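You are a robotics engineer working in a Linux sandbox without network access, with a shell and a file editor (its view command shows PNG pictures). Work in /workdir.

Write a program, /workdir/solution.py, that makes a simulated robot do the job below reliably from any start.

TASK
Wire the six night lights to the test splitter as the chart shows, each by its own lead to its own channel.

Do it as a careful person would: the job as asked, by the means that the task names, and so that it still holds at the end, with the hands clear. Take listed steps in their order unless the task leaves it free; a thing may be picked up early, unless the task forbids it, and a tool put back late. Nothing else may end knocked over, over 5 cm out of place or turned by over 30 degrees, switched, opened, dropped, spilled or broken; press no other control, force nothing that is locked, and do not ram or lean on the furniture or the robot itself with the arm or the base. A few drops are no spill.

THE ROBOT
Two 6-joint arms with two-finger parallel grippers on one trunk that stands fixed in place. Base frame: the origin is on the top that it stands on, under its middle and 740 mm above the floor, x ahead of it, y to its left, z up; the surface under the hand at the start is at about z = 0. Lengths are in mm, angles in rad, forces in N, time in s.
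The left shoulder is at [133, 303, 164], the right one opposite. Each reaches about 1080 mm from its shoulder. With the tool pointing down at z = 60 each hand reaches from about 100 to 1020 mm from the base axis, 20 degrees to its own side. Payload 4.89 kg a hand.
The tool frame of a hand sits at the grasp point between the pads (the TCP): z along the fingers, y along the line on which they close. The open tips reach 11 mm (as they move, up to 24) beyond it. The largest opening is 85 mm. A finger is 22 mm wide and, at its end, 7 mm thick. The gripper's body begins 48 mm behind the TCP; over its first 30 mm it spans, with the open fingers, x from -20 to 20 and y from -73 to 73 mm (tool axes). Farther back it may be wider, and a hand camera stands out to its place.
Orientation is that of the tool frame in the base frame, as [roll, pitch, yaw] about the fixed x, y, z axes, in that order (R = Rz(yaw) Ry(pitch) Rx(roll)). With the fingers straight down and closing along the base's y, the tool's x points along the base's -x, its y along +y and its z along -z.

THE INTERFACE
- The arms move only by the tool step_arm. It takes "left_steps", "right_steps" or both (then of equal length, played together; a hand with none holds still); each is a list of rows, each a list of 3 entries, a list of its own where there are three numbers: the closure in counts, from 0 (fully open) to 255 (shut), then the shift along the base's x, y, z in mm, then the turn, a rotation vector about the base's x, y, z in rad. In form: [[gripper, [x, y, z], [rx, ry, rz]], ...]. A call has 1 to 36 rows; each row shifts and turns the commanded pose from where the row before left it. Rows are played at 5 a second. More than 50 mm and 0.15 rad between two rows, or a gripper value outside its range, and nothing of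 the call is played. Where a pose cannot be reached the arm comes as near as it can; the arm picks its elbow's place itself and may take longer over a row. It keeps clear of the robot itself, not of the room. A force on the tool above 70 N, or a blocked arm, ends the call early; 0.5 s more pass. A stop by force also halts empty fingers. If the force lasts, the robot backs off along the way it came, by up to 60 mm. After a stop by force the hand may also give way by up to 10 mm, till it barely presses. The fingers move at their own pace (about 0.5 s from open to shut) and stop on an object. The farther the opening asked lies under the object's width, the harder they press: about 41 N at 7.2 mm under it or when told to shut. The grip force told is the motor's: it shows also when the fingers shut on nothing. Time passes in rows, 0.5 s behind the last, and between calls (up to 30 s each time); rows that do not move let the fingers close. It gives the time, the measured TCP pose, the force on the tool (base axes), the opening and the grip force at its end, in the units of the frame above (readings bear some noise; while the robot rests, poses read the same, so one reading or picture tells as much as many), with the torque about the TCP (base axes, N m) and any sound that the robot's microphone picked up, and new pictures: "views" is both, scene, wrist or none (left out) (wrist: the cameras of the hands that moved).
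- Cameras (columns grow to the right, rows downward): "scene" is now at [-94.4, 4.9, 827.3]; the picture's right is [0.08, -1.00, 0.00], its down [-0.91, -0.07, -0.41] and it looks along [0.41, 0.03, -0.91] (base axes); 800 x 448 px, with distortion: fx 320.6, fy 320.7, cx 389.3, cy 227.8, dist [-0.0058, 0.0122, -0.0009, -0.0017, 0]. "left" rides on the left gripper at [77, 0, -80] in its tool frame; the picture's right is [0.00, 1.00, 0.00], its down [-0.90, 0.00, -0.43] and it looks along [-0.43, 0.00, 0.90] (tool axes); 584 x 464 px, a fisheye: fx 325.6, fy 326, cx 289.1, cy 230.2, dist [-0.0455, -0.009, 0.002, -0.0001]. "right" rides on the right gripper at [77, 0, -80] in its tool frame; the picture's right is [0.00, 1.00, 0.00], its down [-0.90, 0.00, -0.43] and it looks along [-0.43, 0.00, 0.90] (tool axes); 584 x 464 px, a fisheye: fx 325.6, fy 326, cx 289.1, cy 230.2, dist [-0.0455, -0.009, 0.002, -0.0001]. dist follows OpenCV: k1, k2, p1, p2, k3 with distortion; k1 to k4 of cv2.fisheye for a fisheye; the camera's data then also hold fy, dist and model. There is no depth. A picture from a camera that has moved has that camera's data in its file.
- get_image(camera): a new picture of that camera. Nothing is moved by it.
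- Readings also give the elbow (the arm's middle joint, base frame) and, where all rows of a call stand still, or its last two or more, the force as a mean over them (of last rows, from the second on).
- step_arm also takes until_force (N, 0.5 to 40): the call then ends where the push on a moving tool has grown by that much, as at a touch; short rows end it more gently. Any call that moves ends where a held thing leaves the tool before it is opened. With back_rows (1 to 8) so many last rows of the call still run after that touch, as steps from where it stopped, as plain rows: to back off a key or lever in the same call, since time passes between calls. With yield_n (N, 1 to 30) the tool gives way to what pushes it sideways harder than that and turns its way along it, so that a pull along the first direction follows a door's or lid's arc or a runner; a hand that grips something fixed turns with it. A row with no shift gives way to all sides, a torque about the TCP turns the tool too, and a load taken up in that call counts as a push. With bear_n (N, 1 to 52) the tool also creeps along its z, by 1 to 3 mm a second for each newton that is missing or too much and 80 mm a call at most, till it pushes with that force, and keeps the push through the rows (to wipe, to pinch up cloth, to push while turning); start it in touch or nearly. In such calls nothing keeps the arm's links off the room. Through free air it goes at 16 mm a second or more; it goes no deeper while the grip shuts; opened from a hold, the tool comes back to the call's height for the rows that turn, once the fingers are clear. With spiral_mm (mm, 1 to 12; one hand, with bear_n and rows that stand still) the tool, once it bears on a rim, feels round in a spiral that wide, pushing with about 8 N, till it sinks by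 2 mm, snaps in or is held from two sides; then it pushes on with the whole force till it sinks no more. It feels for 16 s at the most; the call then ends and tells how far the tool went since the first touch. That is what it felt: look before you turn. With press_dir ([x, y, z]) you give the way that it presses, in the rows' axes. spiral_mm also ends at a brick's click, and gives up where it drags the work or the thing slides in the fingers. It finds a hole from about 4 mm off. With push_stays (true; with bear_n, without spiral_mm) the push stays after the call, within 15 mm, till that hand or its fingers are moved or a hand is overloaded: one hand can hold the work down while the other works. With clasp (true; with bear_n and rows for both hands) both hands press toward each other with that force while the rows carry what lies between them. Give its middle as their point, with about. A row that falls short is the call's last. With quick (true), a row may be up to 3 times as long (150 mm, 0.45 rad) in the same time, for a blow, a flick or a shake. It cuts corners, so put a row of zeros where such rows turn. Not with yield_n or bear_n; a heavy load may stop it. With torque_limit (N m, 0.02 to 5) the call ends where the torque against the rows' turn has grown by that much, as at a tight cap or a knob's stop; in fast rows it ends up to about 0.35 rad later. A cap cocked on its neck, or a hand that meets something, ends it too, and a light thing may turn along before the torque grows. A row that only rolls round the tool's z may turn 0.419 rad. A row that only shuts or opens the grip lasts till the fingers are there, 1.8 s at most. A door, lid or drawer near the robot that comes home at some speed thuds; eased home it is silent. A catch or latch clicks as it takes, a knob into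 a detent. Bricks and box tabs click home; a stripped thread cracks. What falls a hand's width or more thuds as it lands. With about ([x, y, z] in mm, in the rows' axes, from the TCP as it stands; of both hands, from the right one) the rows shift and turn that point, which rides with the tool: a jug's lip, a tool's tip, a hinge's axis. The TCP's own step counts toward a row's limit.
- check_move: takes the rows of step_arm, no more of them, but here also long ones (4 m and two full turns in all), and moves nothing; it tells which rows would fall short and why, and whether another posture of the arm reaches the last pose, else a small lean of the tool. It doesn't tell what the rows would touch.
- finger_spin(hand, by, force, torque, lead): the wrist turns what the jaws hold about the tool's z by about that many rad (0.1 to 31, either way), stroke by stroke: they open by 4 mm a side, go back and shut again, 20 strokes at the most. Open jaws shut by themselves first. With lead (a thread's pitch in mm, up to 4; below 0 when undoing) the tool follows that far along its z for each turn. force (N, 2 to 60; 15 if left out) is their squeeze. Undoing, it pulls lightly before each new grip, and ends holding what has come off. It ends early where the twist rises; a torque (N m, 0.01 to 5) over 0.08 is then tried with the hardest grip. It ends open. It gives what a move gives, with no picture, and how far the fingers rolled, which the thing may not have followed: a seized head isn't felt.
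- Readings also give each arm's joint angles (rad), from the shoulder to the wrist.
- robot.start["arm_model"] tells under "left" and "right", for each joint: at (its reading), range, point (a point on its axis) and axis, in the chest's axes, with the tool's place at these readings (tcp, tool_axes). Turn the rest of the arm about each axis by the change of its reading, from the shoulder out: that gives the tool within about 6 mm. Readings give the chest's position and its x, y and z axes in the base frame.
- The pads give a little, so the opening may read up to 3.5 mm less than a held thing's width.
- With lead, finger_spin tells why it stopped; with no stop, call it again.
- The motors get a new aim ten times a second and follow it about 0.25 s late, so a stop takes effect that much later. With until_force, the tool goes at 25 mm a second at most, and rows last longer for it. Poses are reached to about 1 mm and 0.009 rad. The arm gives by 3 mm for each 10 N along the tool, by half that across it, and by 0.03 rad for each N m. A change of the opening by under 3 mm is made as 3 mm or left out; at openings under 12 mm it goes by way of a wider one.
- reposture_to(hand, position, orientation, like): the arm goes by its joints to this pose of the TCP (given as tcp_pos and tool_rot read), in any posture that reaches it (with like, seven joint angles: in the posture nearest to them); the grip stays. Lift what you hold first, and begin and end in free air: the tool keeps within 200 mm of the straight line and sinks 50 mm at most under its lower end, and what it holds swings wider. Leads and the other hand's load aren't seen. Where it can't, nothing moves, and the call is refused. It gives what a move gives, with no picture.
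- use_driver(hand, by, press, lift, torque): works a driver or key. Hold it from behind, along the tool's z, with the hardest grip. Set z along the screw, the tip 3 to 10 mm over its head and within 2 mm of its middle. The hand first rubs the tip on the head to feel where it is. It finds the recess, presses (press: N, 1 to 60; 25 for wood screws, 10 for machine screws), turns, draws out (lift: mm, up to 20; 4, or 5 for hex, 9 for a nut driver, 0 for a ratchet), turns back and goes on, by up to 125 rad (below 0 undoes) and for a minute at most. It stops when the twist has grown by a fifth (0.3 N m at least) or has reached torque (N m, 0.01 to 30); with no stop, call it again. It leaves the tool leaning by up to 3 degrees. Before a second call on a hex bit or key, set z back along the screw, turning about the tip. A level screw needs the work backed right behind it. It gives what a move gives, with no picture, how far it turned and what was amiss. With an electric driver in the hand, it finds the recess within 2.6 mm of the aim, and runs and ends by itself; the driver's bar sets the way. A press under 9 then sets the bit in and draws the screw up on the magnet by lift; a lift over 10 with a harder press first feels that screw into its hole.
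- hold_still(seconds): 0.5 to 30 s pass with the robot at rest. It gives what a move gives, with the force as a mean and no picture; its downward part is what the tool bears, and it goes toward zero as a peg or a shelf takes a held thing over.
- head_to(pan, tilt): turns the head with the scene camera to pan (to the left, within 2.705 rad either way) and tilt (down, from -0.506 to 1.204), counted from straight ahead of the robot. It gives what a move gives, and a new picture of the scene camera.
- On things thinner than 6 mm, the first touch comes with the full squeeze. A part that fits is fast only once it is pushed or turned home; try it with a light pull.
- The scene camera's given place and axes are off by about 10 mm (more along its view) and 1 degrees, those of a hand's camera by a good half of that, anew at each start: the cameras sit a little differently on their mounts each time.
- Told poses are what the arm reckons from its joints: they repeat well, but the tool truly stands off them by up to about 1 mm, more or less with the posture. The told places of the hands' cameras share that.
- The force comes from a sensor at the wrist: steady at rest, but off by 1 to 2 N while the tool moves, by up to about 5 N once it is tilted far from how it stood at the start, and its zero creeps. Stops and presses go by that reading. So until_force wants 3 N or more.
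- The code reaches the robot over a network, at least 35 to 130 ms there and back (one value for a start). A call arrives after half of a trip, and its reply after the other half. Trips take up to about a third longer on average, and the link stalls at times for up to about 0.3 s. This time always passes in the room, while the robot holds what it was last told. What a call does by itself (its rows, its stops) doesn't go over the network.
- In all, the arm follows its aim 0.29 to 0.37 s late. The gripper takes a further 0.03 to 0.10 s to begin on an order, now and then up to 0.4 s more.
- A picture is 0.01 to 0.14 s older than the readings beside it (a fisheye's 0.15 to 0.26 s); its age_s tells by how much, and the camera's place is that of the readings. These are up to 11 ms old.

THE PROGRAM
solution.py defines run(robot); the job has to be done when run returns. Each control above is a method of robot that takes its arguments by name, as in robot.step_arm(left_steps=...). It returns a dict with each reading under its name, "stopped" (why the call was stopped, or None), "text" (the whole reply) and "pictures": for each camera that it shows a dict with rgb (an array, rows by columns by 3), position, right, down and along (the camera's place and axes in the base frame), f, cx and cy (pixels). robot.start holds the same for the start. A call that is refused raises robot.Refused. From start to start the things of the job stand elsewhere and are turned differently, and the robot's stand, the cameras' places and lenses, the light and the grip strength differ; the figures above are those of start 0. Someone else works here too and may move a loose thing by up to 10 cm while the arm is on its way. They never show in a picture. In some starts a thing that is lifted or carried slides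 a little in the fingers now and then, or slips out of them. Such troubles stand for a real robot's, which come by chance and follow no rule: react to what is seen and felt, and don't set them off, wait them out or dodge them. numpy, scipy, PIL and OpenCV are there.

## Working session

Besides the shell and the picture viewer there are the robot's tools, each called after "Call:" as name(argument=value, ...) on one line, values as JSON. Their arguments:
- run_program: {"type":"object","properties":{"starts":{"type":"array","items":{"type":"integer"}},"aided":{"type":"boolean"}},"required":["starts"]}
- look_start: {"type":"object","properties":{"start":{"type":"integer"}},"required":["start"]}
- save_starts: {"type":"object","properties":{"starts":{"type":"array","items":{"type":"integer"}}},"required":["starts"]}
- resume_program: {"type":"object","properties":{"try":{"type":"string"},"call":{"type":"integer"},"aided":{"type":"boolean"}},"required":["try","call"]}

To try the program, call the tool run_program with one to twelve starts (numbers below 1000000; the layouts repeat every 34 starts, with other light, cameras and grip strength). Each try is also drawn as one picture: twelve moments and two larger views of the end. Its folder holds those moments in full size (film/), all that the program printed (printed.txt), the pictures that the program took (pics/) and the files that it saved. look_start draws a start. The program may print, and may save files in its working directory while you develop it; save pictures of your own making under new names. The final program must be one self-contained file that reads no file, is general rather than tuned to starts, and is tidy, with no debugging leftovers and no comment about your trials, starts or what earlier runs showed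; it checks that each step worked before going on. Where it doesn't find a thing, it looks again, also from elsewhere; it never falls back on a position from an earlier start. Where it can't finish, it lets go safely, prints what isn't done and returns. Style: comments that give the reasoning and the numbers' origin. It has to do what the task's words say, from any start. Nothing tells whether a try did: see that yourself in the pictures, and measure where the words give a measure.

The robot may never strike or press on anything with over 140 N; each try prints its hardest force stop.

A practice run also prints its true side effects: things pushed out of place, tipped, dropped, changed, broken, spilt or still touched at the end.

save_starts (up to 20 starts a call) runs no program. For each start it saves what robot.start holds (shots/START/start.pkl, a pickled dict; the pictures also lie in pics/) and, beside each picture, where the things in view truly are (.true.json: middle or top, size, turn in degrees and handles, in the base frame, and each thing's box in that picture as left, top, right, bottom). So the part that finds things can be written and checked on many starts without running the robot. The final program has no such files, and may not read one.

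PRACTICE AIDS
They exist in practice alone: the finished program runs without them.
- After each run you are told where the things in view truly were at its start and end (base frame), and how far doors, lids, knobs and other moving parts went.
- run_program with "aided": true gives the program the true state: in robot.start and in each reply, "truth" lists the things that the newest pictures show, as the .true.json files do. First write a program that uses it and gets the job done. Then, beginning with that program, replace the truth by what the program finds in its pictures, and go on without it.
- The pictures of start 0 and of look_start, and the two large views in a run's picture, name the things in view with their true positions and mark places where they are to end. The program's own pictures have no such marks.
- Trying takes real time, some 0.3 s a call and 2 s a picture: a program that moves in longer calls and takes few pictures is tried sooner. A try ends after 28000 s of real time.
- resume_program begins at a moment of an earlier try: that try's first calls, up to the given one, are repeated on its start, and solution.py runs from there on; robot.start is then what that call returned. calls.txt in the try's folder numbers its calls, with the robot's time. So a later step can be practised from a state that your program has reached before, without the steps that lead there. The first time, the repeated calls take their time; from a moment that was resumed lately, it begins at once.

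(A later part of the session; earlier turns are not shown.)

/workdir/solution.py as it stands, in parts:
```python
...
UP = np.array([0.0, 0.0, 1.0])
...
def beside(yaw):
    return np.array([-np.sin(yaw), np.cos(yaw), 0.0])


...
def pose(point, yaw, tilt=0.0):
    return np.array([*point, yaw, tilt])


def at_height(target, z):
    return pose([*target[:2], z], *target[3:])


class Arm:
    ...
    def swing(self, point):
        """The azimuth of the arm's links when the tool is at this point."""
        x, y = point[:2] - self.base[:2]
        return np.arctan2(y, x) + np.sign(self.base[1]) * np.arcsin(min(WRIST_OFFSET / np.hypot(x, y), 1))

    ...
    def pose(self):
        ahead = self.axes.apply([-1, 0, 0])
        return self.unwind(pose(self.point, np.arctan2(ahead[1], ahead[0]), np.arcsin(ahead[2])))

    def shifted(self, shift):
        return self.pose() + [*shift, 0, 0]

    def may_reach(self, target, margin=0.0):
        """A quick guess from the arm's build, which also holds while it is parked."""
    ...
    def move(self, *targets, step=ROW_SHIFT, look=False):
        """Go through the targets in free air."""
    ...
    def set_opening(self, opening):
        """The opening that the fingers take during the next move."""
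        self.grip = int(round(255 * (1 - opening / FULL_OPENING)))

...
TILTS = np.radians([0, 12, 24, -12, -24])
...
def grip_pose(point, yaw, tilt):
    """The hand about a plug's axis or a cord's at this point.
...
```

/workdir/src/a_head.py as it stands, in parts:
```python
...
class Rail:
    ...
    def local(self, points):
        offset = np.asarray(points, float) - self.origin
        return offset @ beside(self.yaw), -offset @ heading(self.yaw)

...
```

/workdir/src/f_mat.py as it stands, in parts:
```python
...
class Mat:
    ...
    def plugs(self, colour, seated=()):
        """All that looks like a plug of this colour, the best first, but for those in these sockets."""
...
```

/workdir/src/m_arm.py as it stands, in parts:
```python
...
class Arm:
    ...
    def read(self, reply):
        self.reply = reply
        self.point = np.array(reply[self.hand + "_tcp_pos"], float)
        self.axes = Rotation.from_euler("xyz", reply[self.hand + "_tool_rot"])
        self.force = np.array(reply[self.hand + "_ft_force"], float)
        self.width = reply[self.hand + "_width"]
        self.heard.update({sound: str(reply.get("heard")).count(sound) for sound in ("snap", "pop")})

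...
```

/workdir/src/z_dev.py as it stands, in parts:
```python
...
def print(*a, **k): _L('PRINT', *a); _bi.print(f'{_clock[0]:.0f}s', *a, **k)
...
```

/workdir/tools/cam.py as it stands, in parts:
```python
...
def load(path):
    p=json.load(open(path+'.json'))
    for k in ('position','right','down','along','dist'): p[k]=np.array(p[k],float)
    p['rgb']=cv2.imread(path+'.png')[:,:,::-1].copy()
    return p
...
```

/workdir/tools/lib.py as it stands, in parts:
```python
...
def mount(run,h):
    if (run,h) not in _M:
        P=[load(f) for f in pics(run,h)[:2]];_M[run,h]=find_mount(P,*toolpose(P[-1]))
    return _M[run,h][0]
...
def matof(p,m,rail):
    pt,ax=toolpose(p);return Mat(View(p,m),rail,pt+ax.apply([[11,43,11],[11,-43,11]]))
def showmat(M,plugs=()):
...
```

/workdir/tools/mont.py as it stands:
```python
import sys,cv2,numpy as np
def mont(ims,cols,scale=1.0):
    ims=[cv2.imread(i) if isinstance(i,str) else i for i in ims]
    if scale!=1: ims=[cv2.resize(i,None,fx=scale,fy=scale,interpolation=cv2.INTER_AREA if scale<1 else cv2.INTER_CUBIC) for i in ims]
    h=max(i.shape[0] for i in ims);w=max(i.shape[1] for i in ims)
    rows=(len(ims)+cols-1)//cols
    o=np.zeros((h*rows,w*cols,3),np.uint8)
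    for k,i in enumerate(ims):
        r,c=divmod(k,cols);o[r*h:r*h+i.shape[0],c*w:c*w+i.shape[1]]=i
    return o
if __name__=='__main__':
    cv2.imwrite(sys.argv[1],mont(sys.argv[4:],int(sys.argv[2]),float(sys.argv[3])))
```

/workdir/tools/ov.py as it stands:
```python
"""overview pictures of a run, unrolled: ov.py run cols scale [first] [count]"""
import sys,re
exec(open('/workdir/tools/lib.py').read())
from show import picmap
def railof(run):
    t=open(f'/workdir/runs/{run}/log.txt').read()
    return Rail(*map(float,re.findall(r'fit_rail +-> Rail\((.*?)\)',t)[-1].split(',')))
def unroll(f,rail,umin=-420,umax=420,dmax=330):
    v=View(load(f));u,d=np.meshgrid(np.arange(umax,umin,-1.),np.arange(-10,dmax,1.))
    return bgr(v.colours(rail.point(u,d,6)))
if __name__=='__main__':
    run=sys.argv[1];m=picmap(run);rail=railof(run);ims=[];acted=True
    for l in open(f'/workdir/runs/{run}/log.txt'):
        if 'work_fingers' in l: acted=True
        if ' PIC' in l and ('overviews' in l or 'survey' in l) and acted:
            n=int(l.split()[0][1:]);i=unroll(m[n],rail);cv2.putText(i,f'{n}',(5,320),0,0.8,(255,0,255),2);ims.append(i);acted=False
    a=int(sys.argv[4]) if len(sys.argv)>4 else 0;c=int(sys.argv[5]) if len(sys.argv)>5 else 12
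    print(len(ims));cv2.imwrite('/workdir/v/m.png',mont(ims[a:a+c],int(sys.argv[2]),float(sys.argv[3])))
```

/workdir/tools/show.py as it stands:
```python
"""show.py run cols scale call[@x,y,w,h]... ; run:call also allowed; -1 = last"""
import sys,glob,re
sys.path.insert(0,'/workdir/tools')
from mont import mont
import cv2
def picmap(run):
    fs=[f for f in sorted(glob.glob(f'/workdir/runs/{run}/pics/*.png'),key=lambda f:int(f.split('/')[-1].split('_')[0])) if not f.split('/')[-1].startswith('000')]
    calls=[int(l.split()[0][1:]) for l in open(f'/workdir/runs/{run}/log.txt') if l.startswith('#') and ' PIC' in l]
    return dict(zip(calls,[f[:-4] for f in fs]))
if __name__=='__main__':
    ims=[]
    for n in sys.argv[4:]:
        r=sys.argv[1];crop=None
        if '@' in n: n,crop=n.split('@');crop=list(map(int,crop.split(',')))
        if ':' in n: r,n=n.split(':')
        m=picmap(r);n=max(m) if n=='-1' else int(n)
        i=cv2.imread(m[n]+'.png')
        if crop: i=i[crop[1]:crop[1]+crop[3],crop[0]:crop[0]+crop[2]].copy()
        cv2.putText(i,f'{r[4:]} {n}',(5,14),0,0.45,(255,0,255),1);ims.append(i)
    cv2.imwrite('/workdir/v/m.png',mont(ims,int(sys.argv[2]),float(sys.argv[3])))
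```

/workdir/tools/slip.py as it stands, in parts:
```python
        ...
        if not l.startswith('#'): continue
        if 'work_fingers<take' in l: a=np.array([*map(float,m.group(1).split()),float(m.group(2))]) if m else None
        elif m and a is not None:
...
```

```bash
cd /workdir && cat > tools/relay.py <<'EOF'
"""relay.py runs...: for each re-lay, the last sighting of the loose plug"""
import sys,re
exec(open('/workdir/tools/lib.py').read())
from show import picmap
from ov import railof,unroll
ims=[]
for run in sys.argv[3:]:
    L=open(f'/workdir/runs/{run}/log.txt').read().split('\n');last={};land={};plan='';pic=None;m=picmap(run)
    if not any('fit_rail' in l for l in L): continue
    rail=railof(run)
    for l in L:
        if l.startswith('#') and ' PIC' in l and 'scan' in l: pic=int(l.split()[0][1:])
        if '= find_plugs' in l:
            for c,k,rest in re.findall(r'<(\w+) (\w+) (.*?)>',l): last[c]=(k,rest,pic)
        if '= plan' in l: plan=l
        if 'work_fingers<take' in l and plan:
            c=re.search(r'<(\w+) (\w+) (\w+) ->',plan);arm,c,k=c.groups();ld=re.search(r'land (\[.*?\])',plan)
            if re.search(r' 5[2-4]\.\d\] yaw',plan) and c in land:
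                print(run[4:],l.split()[0],c,k,'aim',land[c],'seen',last.get(c))
                p=last[c][2] if c in last else pic
                i=unroll(m[p],rail,-420,420,420);cv2.putText(i,f'{run[4:]} {p} {c}',(5,410),0,1.0,(255,0,255),2)
                for b in ([60,420,0],[60,-420,0]):
                    u,d=rail.local(np.array(b,float));cv2.circle(i,(int(420-u),int(d+10)),260,(0,0,255),1)
                ims.append(i)
            land[c]=ld and ld.group(1);last.pop(c,None);plan=''
a,n=int(sys.argv[1]),int(sys.argv[2]);cv2.imwrite('/workdir/v/m.png',mont(ims[a:a+n],3,0.62))
EOF
python3 tools/relay.py 0 15 014_start4 014_start23 014_start30 014_start13 014_start14 014_start3 014_start32 014_start1 014_start17 014_start25
```

```text
start4 #78 black round aim [244. 587.] seen None
start4 #138 green flat aim [187. 127.] seen ('round', '[229. 160.] -85 s0.67', 131)
start4 #180 green flat aim [117. 151.] seen ('round', '[137. 192.] -113 s0.84', 150)
start4 #199 green flat aim [243. 193.] seen ('round', '[262. 276.] -48 s0.83', 192)
start4 #228 green flat aim [ 44. 216.] seen ('round', '[109. 219.] -110 s0.88', 217)
start4 #375 white round aim [ 21. 149.] seen ('flat', '[ 28. 277.] -158 s0.83 err[-0.3,0.5,180] z6', 365)
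start4 #394 white round aim [102. 132.] seen ('flat', '[ 44. 275.] -148 s0.71 err[-0.9,1.4,179] z6', 386)
start4 #426 white round aim [-13. 169.] seen None
start23 #124 green flat aim [131. 122.] seen ('round', '[242. 125.] -74 s0.87', 117)
start30 #68 black flat aim [150. 280.] seen ('round', '[ 66. 238.] 166 s0.83 err[-1.1,-2.4,180] z6', 61)
start30 #133 green flat aim [167. -78.] seen ('round', '[ 238. -138.] -88 s0.82', 124)
start30 #173 blue flat aim [292. 479.] seen ('round', '[212. 429.] 94 s0.74 err[-2.0,-3.0,-178] z6', 166)
start30 #397 black round aim None seen None
start13 #184 black flat aim [247. 735.] seen ('round', '[111. 684.] 92 s0.58 err[-2.5,-1.5,-3] z7', 156)
start14 #79 black round aim [173. 140.] seen ('flat', '[119. 188.] -111 s0.77 err[-0.3,-0.5,-180] z6', 67)
start14 #206 blue round aim [55. 69.] seen ('flat', '[47. 87.] -138 s0.78 err[-0.6,-0.3,178] z6', 199)
start3 #82 black round aim [107. 200.] seen ('flat', '[131. 227.] -132 s0.77 err[-0.3,0.8,-1] z6', 75)
start3 #114 black round aim [295. 238.] seen ('flat', '[239. 303.] -90 s0.69 err[0.8,-1.5,-178] z7', 107)
start32 #122 blue flat aim [294. 739.] seen ('round', '[102. 718.] 176 s0.84 err[-0.0,-0.0,-1] z6', 115)
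start32 #154 blue flat aim [124. 793.] seen ('round', '[ 34. 496.] -159 s0.79 err[0.0,0.4,-0] z6', 147)
start1 #117 blue flat aim [293. 739.] seen ('round', '[311. 835.] 85 s0.87 err[-0.2,0.1,1] z6', 110)
start1 #354 black round aim None seen None
start17 #332 black round aim None seen None
start17 #476 white flat aim None seen ('round', '[416.  -2.] -9 s0.66 err[-12.1,-187.2,-8] z33', 465)
start25 #117 blue flat aim [293. 739.] seen ('round', '[ 58. 508.] -144 s0.85 err[-1.8,0.1,1] z6', 110)
start25 #149 blue flat aim [222. 785.] seen ('round', '[ 63. 510.] -144 s0.84 err[-0.9,-0.0,1] z6', 142)
start25 #191 blue flat aim [123. 793.] seen ('round', '[202. 539.] -76 s0.66 err[-0.3,0.1,3] z6', 184)
start25 #331 white round aim [ 57. 188.] seen None
start25 #362 white round aim [292. 457.] seen None
```

View /workdir/v/m.png

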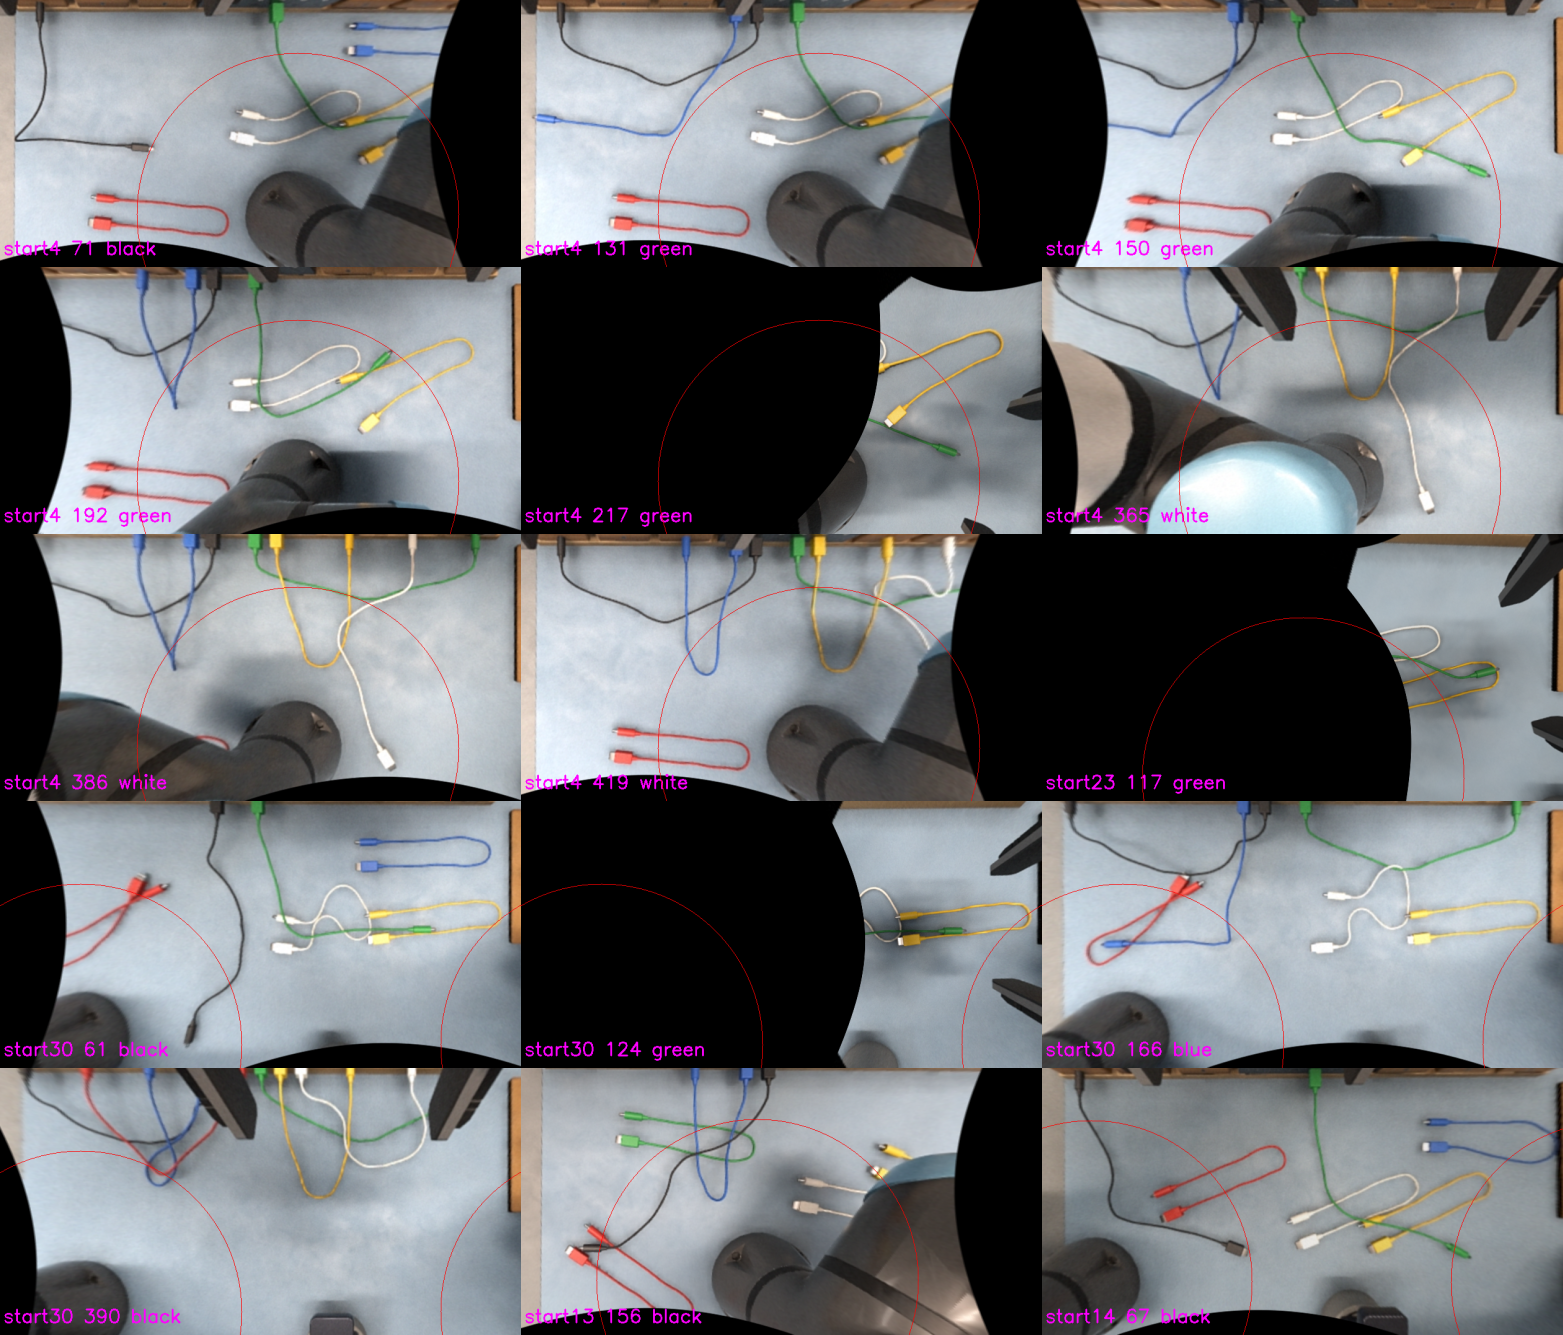

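```bash
cd /workdir && sed -n '/^#67 /,/^#76 /p' runs/014_start14/log.txt | cut -c1-210; echo; sed -n '/^#199 /,/^#203 /p' runs/014_start14/log.txt | cut -c1-210; echo; sed -n '/^#169 /,/^#177 /p' runs/014_start4/log.txt | cut -c1-210;echo; sed -n '/^#209 /,/^#225 /p' runs/014_start4/log.txt | cut -c1-210; echo; sed -n '/^#75 /,/^#79 /p' runs/014_start3/log.txt | cut -c1-210; python3 tools/relay.py 15 15 014_start4 014_start23 014_start30 014_start13 014_start14 014_start3 014_start32 014_start1 014_start17 014_start25 >/dev/null
```

```text
#67 129.0s move<look_from<scan<survey r [294.6 149.3 279. ] F[ 0.4  1.1 -0.2] w85.2 PIC
   = find_plugs  -> [<blue flat [ 281. -142.] 89 s0.70 err[-4.9,-0.3,0] z6> <blue round [ 321. -140.] 89 s0.76 err[-2.3,-0.1,0] z6>]
   = find_plugs  -> [<black flat [119. 188.] -111 s0.77 err[-0.3,-0.5,-180] z6>]
   = find_plugs  -> [<red flat [174. 286.] 113 s0.83 err[-0.8,-0.1,-0] z6> <red round [210. 303.] 112 s0.80 err[-0.2,0.8,0] z6>]
   = find_plugs  -> [<green round [ 114. -171.] -119 s0.82>]
   = find_plugs  -> [<yellow flat [125. -49.] 117 s0.75 err[-0.8,-0.6,2] z6> <yellow round [162. -33.] 111 s0.74 err[-2.1,-0.4,1] z6>]
   = find_plugs  -> [<white flat [130.  68.] 113 s0.66 err[-0.5,0.5,1] z6> <white round [167.  83.] 112 s0.81 err[-0.1,0.8,0] z6>]
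   = next_lead  -> black
#69 check can_reach<find_way<plan<close_in (row 17: joint 6 at its end (1 is at the shoulder);
#71 check can_reach<find_way<plan<close_in (row 17: joint 6 at its end (1 is at the shoulder);
#72 check can_reach<find_way<plan<close_in (row 32: joint 6 at its end (1 is at the shoulder);
   = plan  -> <right black round ->6 at [378.6 417.7  52.5] yaw 0 tilt 0 open 17.0 shift -2.5 cost 9.0 land [ 44. 169.] tc10.9>
#76 135.0s move<look_from<close_in r [378.4 417.2 110.3] F[ 0.2  0.7 -0.3] w85.2 PIC

#199 343.4s move<look_from<scan<survey r [ 295.1 -121.   280.3] F[-0.3  1.6  1. ] w85.2 PIC
   = find_plugs  -> [<blue flat [47. 87.] -138 s0.78 err[-0.6,-0.3,178] z6>]
   = find_plugs  -> [<red flat [185. 289.] 107 s0.85 err[0.2,1.3,0] z6> <red round [210. 303.] 112 s0.77 err[0.6,0.9,0] z6>]
   = find_plugs  -> [<yellow flat [124. -48.] 116 s0.80 err[-0.4,-0.3,1] z6> <yellow round [161. -32.] 111 s0.79 err[-1.2,-0.0,1] z6>]
   = find_plugs  -> [<white flat [128.  68.] 113 s0.78 err[0.2,0.9,-0] z6> <white round [167.  84.] 108 s0.86 err[0.2,0.3,-1] z6>]
   = next_lead  -> blue
   = plan  -> <right blue round ->8 at [378.7 231.7  52.5] yaw 0 tilt 0 open 17.0 shift -2.5 cost 9.0 land [-13. 165.] tc5.9>
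#203 348.9s move<look_from<close_in r [379.  232.3 110. ] F[-0.3  1.6  0.7] w85.2 PIC

#169 322.5s move<look_from<scan<survey l [295.1 700.9 280.1] F[-1.5  0.2 -0.3] w85.1 PIC
   = find_plugs  -> [<red flat [ 54. 727.] 84 s0.77 err[0.3,-0.3,1] z6> <red round [ 94. 723.] 84 s0.82 err[-0.0,0.2,1] z6>]
   = find_plugs  -> []
   = find_plugs  -> [<yellow flat [164. 295.] 129 s0.68 err[-1.3,-1.1,3] z6> <yellow round [234. 329.] 111 s0.75 err[-1.1,-0.2,-1] z6>]
   = find_plugs  -> [<white flat [190. 501.] 87 s0.80 err[2.2,0.3,-0] z6> <white round [226. 492.] 84 s0.78 err[-2.1,0.9,-1] z6>]
   = next_lead  -> green
#170 331.3s move<park<give_way_to<find_way l [-283.8  709.9  380.2] F[-0.2 -1.1  0.5] w85.1
#171 check can_reach<find_way<plan<close_in (row 24: joint 6 at its end (1 is at the shoulder);
#172 check can_reach<find_way<plan<close_in (row 23: joint 6 at its end (1 is at the shoulder);
#173 check can_reach<find_way<plan<close_in (row 23: joint 6 at its end (1 is at the shoulder);
   = plan  -> <left green flat ->3 at [379.  465.1  52.5] yaw 0 tilt 0 open 22.0 shift -2.5 cost 9.0 land [243. 193.] tc16.6>
#177 338.9s move<look_from<close_in l [378.3 463.9 109.7] F[-1.  -0.7  0. ] w85.1 PIC

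#209 403.2s move<rise<let_go<plug_in l [382.9 464.7 109.6] F[-0.1 -0.7 -0.1] w22.8 tip[14.34  0.38 56.45] rot[-0.1  0.4  0. ]
#211 405.5s move<look_from<scan<survey l [295.3 280.3 280.1] F[-1.3  1.4  0.1] w85.1 PIC
   = find_plugs  -> [<red round [ 93. 718.] 83 s0.79 err[-5.4,0.2,0] z6>]
   = find_plugs  -> [<green round [108. 218.] -110 s0.83>]
   = find_plugs  -> [<yellow flat [163. 295.] 133 s0.60 err[-1.2,1.4,-0] z6> <yellow round [233. 329.] 108 s0.83 err[-0.7,1.2,-1] z6>]
   = find_plugs  -> [<white flat [189. 500.] 89 s0.76 err[-0.1,1.2,1] z6> <white round [226. 498.] 94 s0.83 err[-0.3,1.5,1] z6>]
   = next_lead  -> green
#212 414.6s move<park<give_way_to<find_way l [-285.2  709.   379.9] F[-0.6 -0.1  0. ] w85.1
   = plan  -> <right green round ->11 at [109.  220.5  25.5] yaw -110 tilt 0 open 20.0 shift -2.5 cost 2.0>
#216 422.7s move<look_from<scan<close_in r [154.2 163.5 169.4] F[-0.2  0.3 -0.4] w85.1
#217 425.1s move<look_from<scan<close_in r [107.7 221.9 109.9] F[-0.8 -0.2 -0.7] w85.1 PIC
   = find_plugs  -> [<green round [109. 219.] -110 s0.88>]
#218 check can_reach<find_way<plan<close_in (row 1: joint 6 at its end (1 is at the shoulder);
#219 check can_reach<find_way<plan<close_in (row 1: joint 6 at its end (1 is at the shoulder);
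#220 433.7s move<park<give_way_to<find_way r [ 400.9 -142.9  380.2] F[-0.6  0.3 -1.1] w85.1
#221 437.0s move<park<give_way_to<find_way r [ 453.2 -644.1  379.6] F[-1.   0.6 -0.4] w85.1
   = plan  -> <left green flat ->3 at [379.  465.1  52.5] yaw 0 tilt 0 open 22.0 shift -2.5 cost 11.0 land [187. 127.] tc17.0>
#225 443.5s move<look_from<close_in l [379.1 465.5 109.7] F[ 0.2 -0.3  0.4] w85.1 PIC

#75 145.7s move<look_from<scan<survey l [344.9  61.5 279.9] F[-1.1 -0.2  0. ] w85.1 PIC
   = find_plugs  -> [<blue flat [362. -71.] 113 s0.78 err[-1.6,-0.6,-0] z6> <blue round [398. -54.] 113 s0.79 err[0.5,-0.5,-0] z6>]
   = find_plugs  -> [<black flat [131. 227.] -132 s0.77 err[-0.3,0.8,-1] z6>]
   = find_plugs  -> [<red flat [186. 370.] 99 s0.82 err[1.1,-0.6,0] z6> <red round [226. 377.] 99 s0.81 err[0.7,-0.9,-0] z6>]
   = find_plugs  -> [<green flat [144. -42.] 116 s0.81>]
   = find_plugs  -> [<yellow round [284. -56.] 86 s0.83 err[0.3,-0.1,0] z6>]
   = find_plugs  -> [<white flat [290. 205.] 89 s0.80 err[2.8,0.3,1] z6> <white round [330. 202.] 87 s0.82 err[1.9,-0.1,-1] z6>]
   = next_lead  -> black
   = plan  -> <left black round ->6 at [430.7 469.4  52.5] yaw -0 tilt 0 open 17.0 shift -2.5 cost 9.0 land [295. 238.] tc15.2>
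#79 151.2s move<look_from<close_in l [430.7 469.5 110.2] F[-1.4  0.4 -0.1] w85.1 PIC
```

View /workdir/v/m.png

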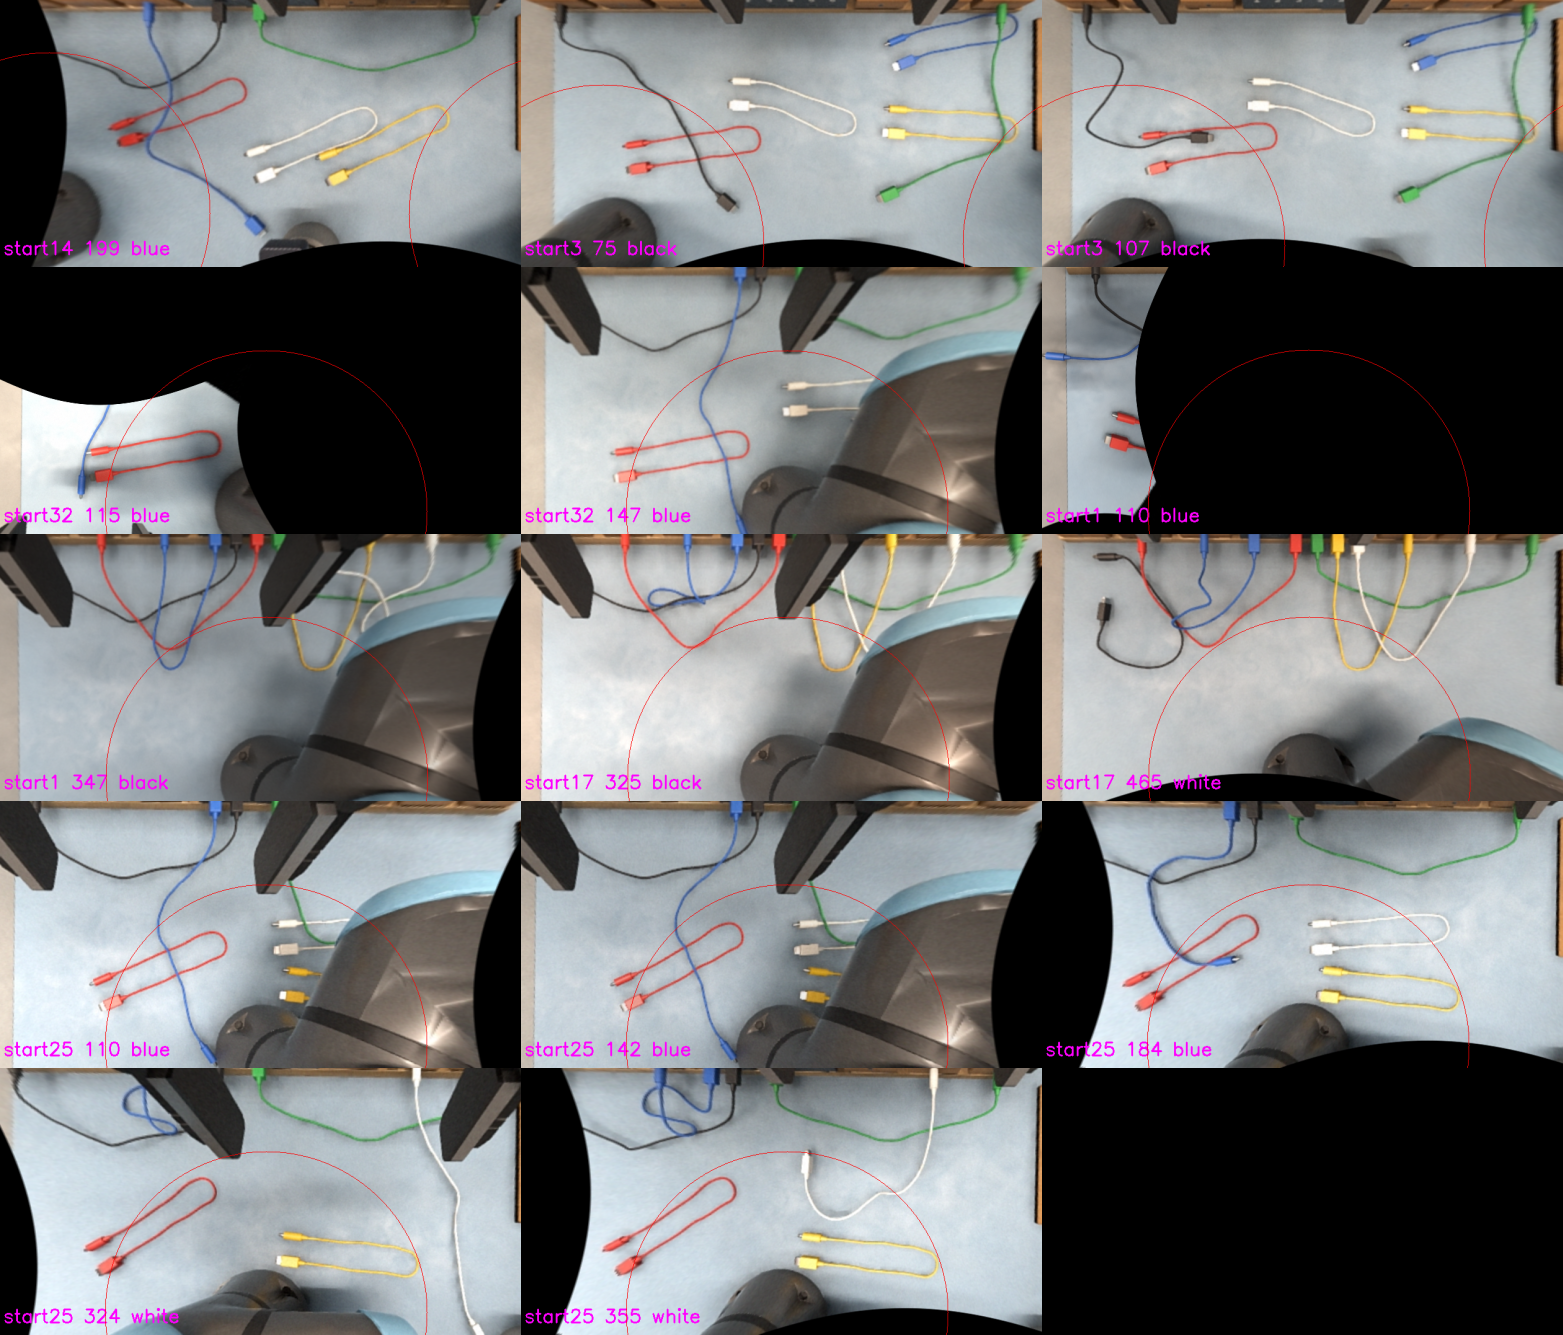

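```bash
cd /workdir && cp solution.py old/solution_014.py && mkdir -p old/v14 && cp src/* old/v14/ && cat tools/build.sh && sed -n '/^#69 /,/^#75 /p' runs/014_start4/log.txt | cut -c1-160 && sed -n '60,76p' runs/014_start4/calls.txt | cut -c1-150
cat > tools/exp_tip.py <<'EOF'
def run(robot):
    import pickle
    st = pickle.load(open('/workdir/shots/4/start.pkl', 'rb'))
    for k in ('arm_model', 'pictures'): robot.start[k] = st[k]
    arm = Arm(robot, 'left'); name = 'black flat plug'
    def truth():
        return next(t for t in arm.reply['truth'] if t['name'] == name)
    arm.move(pose([300, 650, 280], 0, -0.2), look=True)
    for tipz, side in ((13, 1), (14.5, -1), (13, -1), (14.5, 1)):
        t = truth(); print(t)
        yaw = np.radians(t['yaw'] - 90); c = np.array(t['centre'])
        if c[2] < 7: break
        yaw = arm.swing(c) + (yaw - arm.swing(c) + np.pi / 2) % np.pi - np.pi / 2
        tilt = np.radians(24)
        ok = [(y, tl) for tl in TILTS for y in (yaw, yaw + np.pi) if arm.may_reach(grip_pose(c * [1, 1, 0] + [0, 0, 6], y, tl))]
        yaw, tilt = ok[0]; print(np.degrees(ok))
        p = grip_pose(c * [1, 1, 0] + [0, 0, tipz + 4.2], yaw, tilt)
        arm.set_opening(25); arm.move(at_height(p, 110), at_height(p, 60), p, step=20, look=True); print(truth())
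        arm.move(arm.shifted(side * 7 * beside(yaw)), arm.shifted(side * 22 * beside(yaw) + 3 * UP), step=5, look=True); print(truth(), arm.force)
        arm.set_opening(85); arm.move(at_height(p, 110), look=True)
    print(truth())
EOF
cat src/[a-y]_*.py tools/exp_tip.py > solution.py
```

```text
#!/bin/bash
cd /workdir
if [ "$1" = final ]; then cat src/[a-y]_*.py > solution.py; else cat src/[a-z]_*.py > solution.py; fi
python3 -m py_compile solution.py && (python3 -m pyflakes solution.py 2>/dev/null; wc -l solution.py); rm -rf __pycache__
#69 150.7s move<look_from<scan<survey l [295.1 550.3 280. ] F[-1.2  0.4 -0.3] w84.9 PIC
   = find_plugs  -> []
#71 153.3s move<look_from<scan<survey l [294.5 700.9 280.5] F[-1.9  0.3 -0.1] w84.9 PIC
   = find_plugs  -> []
   = plan  -> <left black round ->6 at [378.7 818.6  52.5] yaw 0 tilt 0 open 17.0 shift -2.5 cost 9.0 land [244. 587.] tc13.0>
#75 156.4s move<look_from<close_in l [378.5 818.6 109.7] F[ 0.  -0.7  0.5] w84.9 PIC
60 135.3 s check_move
61 137.0 s step_arm
62 139.6 s check_move
63 141.3 s step_arm
64 143.6 s check_move
65 145.9 s step_arm
66 146.6 s check_move
67 148.3 s step_arm
68 149.0 s check_move
69 150.7 s step_arm
70 151.4 s check_move
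71 153.3 s step_arm
72 154.2 s check_move
73 154.2 s check_move
74 154.3 s check_move
75 156.4 s step_arm
76 158.2 s step_arm
```

```bash
cd /workdir && cat > tools/mat.py <<'EOF'
"""mat.py scale run:call[@x,y,w,h]..."""
import sys
exec(open('/workdir/tools/lib.py').read())
from show import picmap
from ov import railof
ims=[]
for a in sys.argv[2:]:
    crop=None
    if '@' in a: a,crop=a.split('@');crop=list(map(int,crop.split(',')))
    run,n=a.split(':');f=picmap(run)[int(n)];h=f.split('_')[-1]
    M=matof(load(f),mount(run,h),railof(run));P=[]
    for c in M.shares:
        p=M.plugs(c);P+=[q for q in p if q.score>0.55]
        if c in('white','black'): print(a,c,[(q.kind,q.centre[:2].round().tolist(),round(float(q.score),2)) for q in p])
    for i in showmat(M,P): ims.append(i if not crop else i[crop[1]:crop[1]+crop[3],crop[0]:crop[0]+crop[2]])
cv2.imwrite('/workdir/v/m.png',mont(ims,2,float(sys.argv[1])))
EOF
python3 tools/mat.py 1.0 014_start9:191 014_start9:195 014_start1:110 014_start4:71
```

```text
014_start9:191 black [('round', [428.0, 700.0], 0.35), ('round', [10.0, -69.0], 0.26), ('round', [93.0, 384.0], 0.25), ('round', [12.0, -30.0], 0.24), ('round', [418.0, 389.0], 0.17)]
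014_start9:191 white [('round', [321.0, 132.0], 0.77), ('round', [315.0, 29.0], 0.72), ('round', [99.0, 375.0], 0.09)]
014_start9:195 black []
014_start9:195 white [('round', [322.0, 131.0], 0.79), ('round', [315.0, 29.0], 0.7), ('round', [322.0, -95.0], 0.14), ('round', [229.0, -101.0], 0.01)]
014_start1:110 black [('round', [423.0, 769.0], 0.18)]
014_start1:110 white []
014_start4:71 black [('round', [175.0, 667.0], 0.82), ('round', [18.0, 411.0], 0.28), ('round', [37.0, 405.0], 0.22), ('round', [100.0, 456.0], -0.16)]
014_start4:71 white [('flat', [189.0, 502.0], 0.82), ('round', [226.0, 490.0], 0.79), ('round', [85.0, 311.0], 0.11), ('round', [176.0, 260.0], 0.01)]
```

View /workdir/v/m.png

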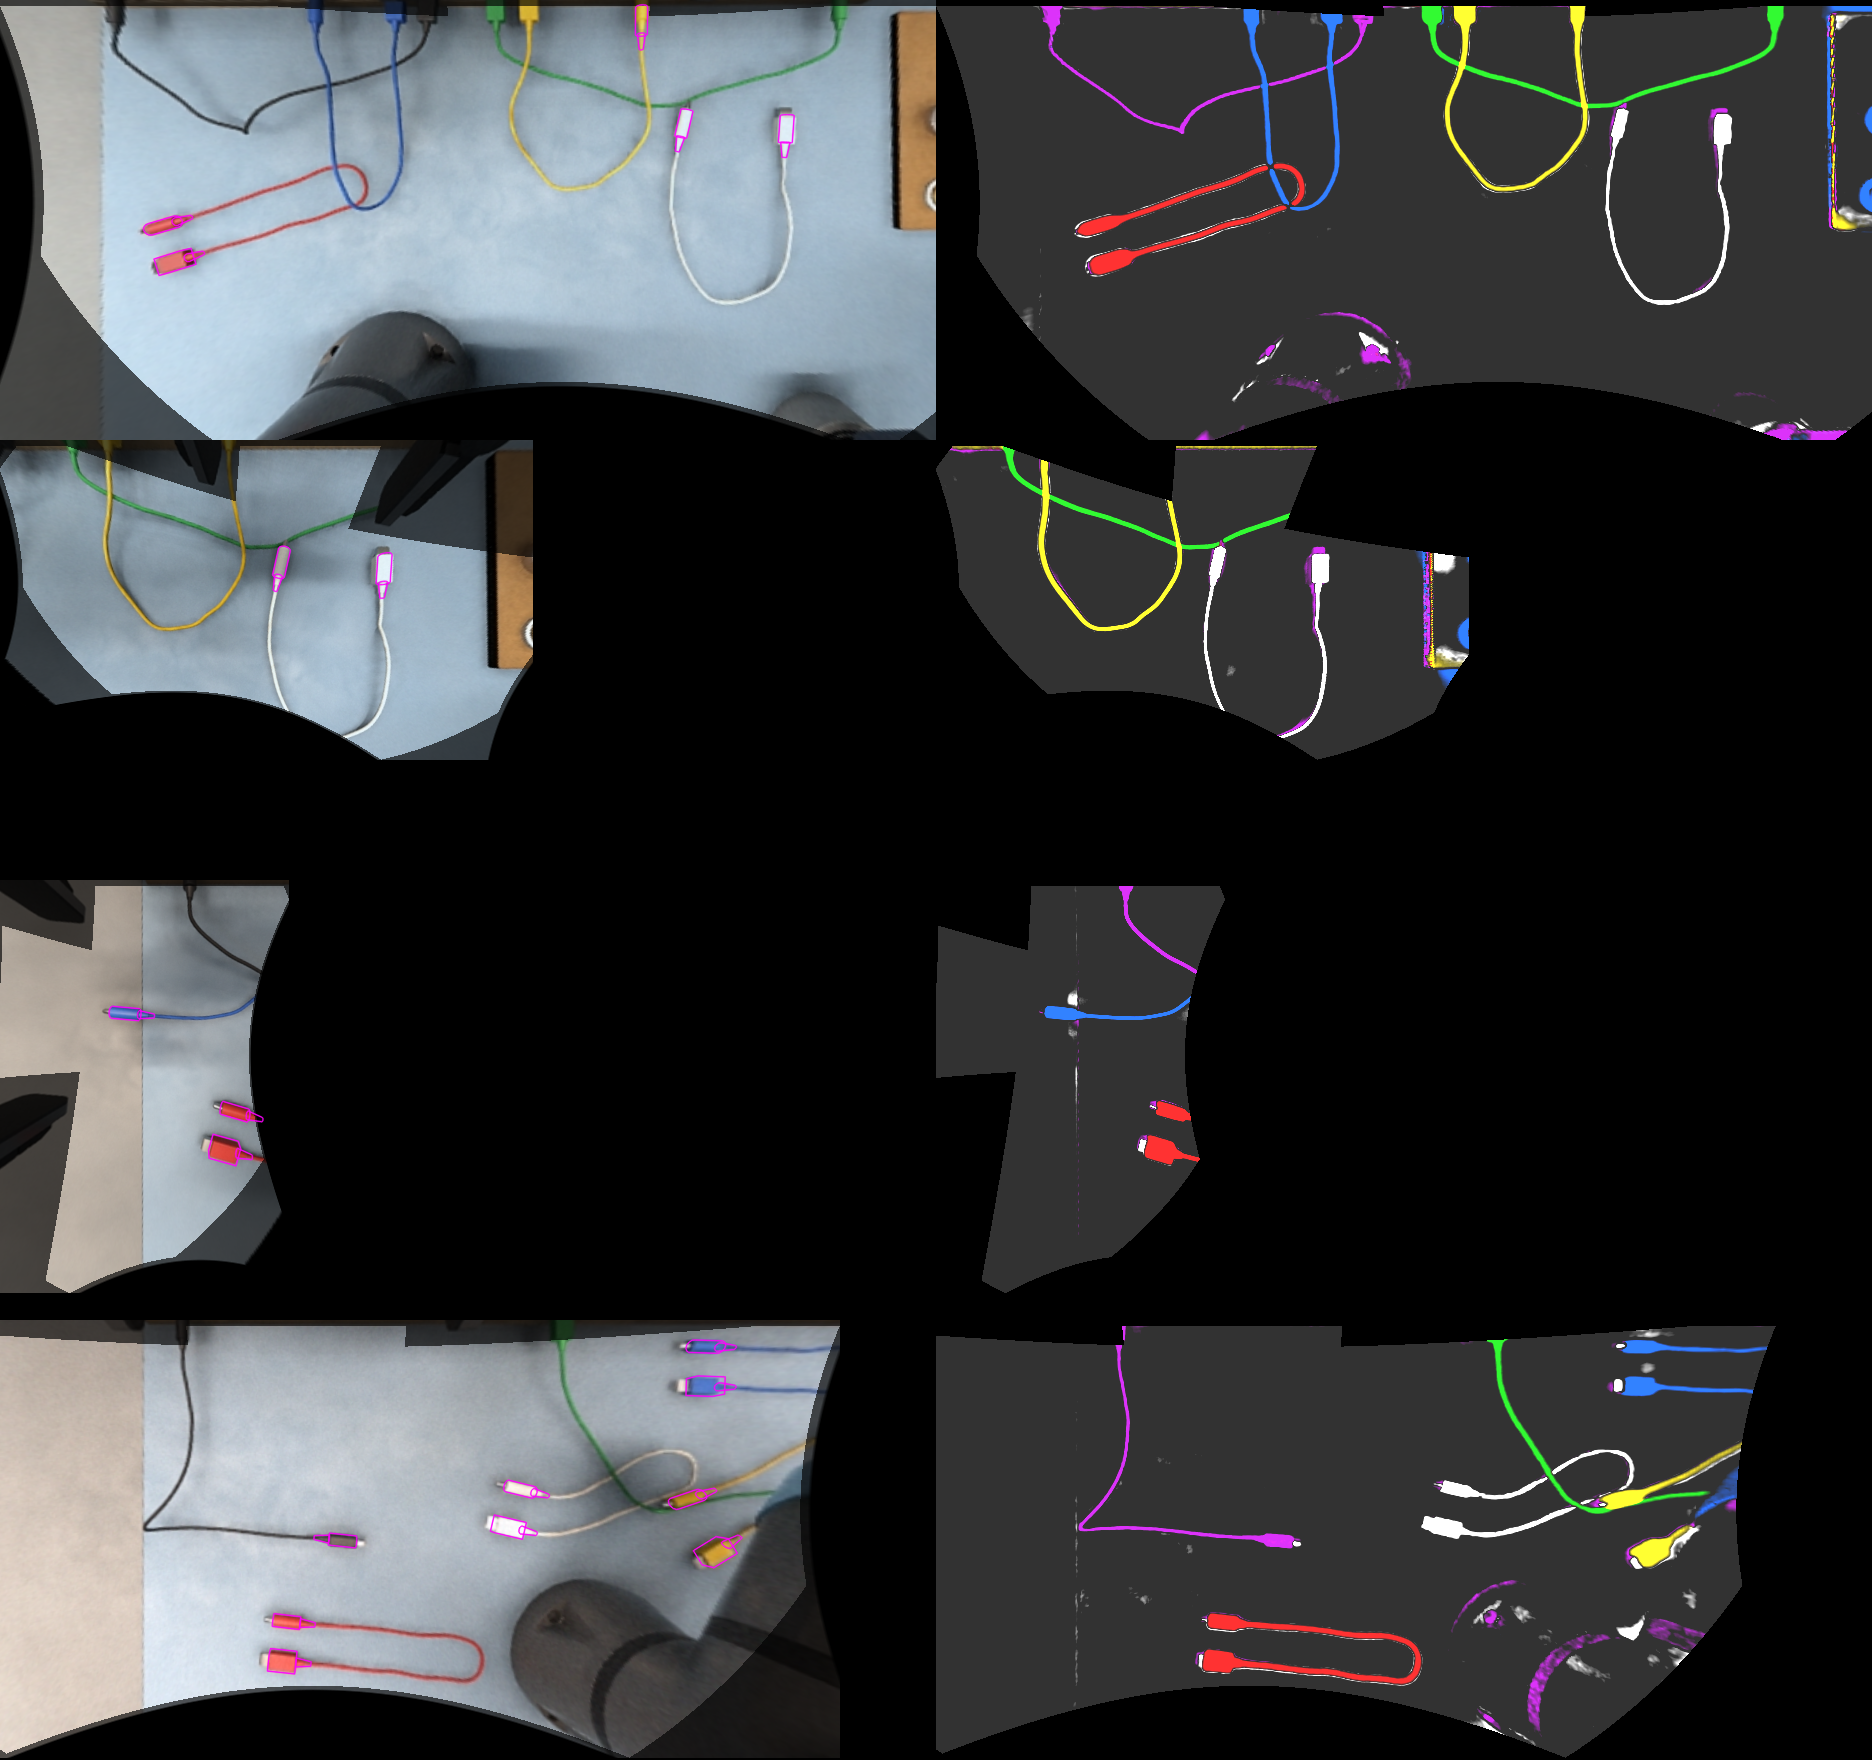

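Call:
resume_program(try="runs/014_start4", call=71, aided=true)

```text
start 4: the program ran to its end; ended at 182 s after 13 calls; force stops 0; side effects: none; picture: runs/015_start4/film.png
truly, at the start (base frame, mm): black lead middle [336.0, 398.0, 2.0]; black flat plug middle [280.0, 500.0, 6.0], turned -161.0 degrees; black round plug middle [318.0, 513.0, 6.0], turned -161.0 degrees; red lead middle [61.0, 611.0, 2.0]; red flat plug middle [54.0, 727.0, 6.0], turned 173.0 degrees; red round plug middle [94.0, 723.0, 6.0], turned 173.0 degrees; blue lead middle [348.0, 190.0, 2.0]; blue flat plug middle [331.0, 306.0, 6.0], turned 178.0 degrees; blue round plug middle [371.0, 305.0, 6.0], turned 178.0 degrees; yellow lead middle [240.0, 205.0, 2.0]; yellow flat plug middle [163.0, 293.0, 6.0], turned -149.0 degrees; yellow round plug middle [197.0, 314.0, 6.0], turned -149.0 degrees; white lead middle [212.0, 382.0, 2.0]; white flat plug middle [189.0, 499.0, 6.0], turned 167.0 degrees; white round plug middle [228.0, 490.0, 6.0], turned 167.0 degrees; green lead middle [358.0, 631.0, 2.0]
truly, at the end (base frame, mm): black lead middle [227.0, 801.0, 21.0]; black flat plug middle [161.0, 669.0, 9.0], turned 179.0 degrees; red lead middle [61.0, 611.0, 2.0]; red flat plug middle [54.0, 727.0, 6.0], turned 173.0 degrees; red round plug middle [94.0, 723.0, 6.0], turned 173.0 degrees; blue lead middle [348.0, 190.0, 2.0]; blue flat plug middle [331.0, 306.0, 6.0], turned 178.0 degrees; blue round plug middle [371.0, 305.0, 6.0], turned 178.0 degrees; yellow lead middle [241.0, 205.0, 2.0]; yellow flat plug middle [163.0, 293.0, 6.0], turned -149.0 degrees; yellow round plug middle [217.0, 323.0, 6.0], turned -164.0 degrees; white lead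 middle [223.0, 386.0, 2.0]; white flat plug middle [189.0, 499.0, 6.0], turned 167.0 degrees; white round plug middle [228.0, 490.0, 6.0], turned 167.0 degrees; green lead middle [249.0, 347.0, 9.0]; green flat plug middle [381.0, 465.0, 33.0], turned 90.0 degrees
{'name': 'black flat plug', 'centre': [176.0, 667.0, 9.0], 'size': [17.0, 11.0, 46.0], 'yaw': -170.0, 'tilt': 90, 'foot_top_z': [0.0, 17.0]}
[[100.   0.]
 [280.   0.]
 [280.  12.]
 [280.  24.]
 [100. -12.]
 [100. -24.]]
{'name': 'black flat plug', 'centre': [176.0, 667.0, 9.0], 'size': [17.0, 11.0, 46.0], 'yaw': -170.0, 'tilt': 90, 'foot_top_z': [0.0, 17.0]}
{'name': 'black flat plug', 'centre': [157.0, 670.0, 9.0], 'size': [17.0, 11.0, 46.0], 'yaw': -178.0, 'tilt': 90, 'foot_top_z': [0.0, 17.0]} [ 0.2 -1.3 -0.5]
{'name': 'black flat plug', 'centre': [157.0, 670.0, 9.0], 'size': [17.0, 11.0, 46.0], 'yaw': -178.0, 'tilt': 90, 'foot_top_z': [0.0, 17.0]}
[[ 92.   0.]
 [272.   0.]
 [272.  12.]
 [272.  24.]
 [ 92. -12.]
 [ 92. -24.]]
{'name': 'black flat plug', 'centre': [157.0, 670.0, 9.0], 'size': [17.0, 11.0, 46.0], 'yaw': -178.0, 'tilt': 90, 'foot_top_z': [0.0, 17.0]}
{'name': 'black flat plug', 'centre': [166.0, 668.0, 10.0], 'size': [17.0, 11.0, 46.0], 'yaw': 165.0, 'tilt': 91, 'foot_top_z': [0.0, 20.0]} [-0.8 -0.8  0.1]
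{'name': 'black flat plug', 'centre': [164.0, 669.0, 10.0], 'size': [17.0, 11.0, 46.0], 'yaw': 164.0, 'tilt': 90, 'foot_top_z': [0.0, 20.0]}
[[ 74.   0.]
 [254.   0.]
 [254.  12.]
 [254.  24.]
 [ 74. -12.]
 [ 74. -24.]]
{'name': 'black flat plug', 'centre': [158.0, 670.0, 9.0], 'size': [17.0, 11.0, 46.0], 'yaw': 177.0, 'tilt': 90, 'foot_top_z': [0.0, 17.0]}
{'name': 'black flat plug', 'centre': [171.0, 667.0, 9.0], 'size': [17.0, 11.0, 46.0], 'yaw': 166.0, 'tilt': 91, 'foot_top_z': [0.0, 19.0]} [-0.5 -0.5  0.2]
{'name': 'black flat plug', 'centre': [168.0, 668.0, 10.0], 'size': [17.0, 11.0, 46.0], 'yaw': 166.0, 'tilt': 90, 'foot_top_z': [0.0, 20.0]}
[[ 76.   0.]
 [256.   0.]
 [256.  12.]
 [256.  24.]
 [ 76. -12.]
 [ 76. -24.]]
{'name': 'black flat plug', 'centre': [162.0, 669.0, 9.0], 'size': [17.0, 11.0, 46.0], 'yaw': 178.0, 'tilt': 90, 'foot_top_z': [0.0, 17.0]}
{'name': 'black flat plug', 'centre': [161.0, 669.0, 8.0], 'size': [17.0, 11.0, 46.0], 'yaw': 172.0, 'tilt': 90, 'foot_top_z': [0.0, 17.0]} [ 0.3 -1.1 -0.7]
{'name': 'black flat plug', 'centre': [161.0, 669.0, 9.0], 'size': [17.0, 11.0, 46.0], 'yaw': 179.0, 'tilt': 90, 'foot_top_z': [0.0, 17.0]}
```

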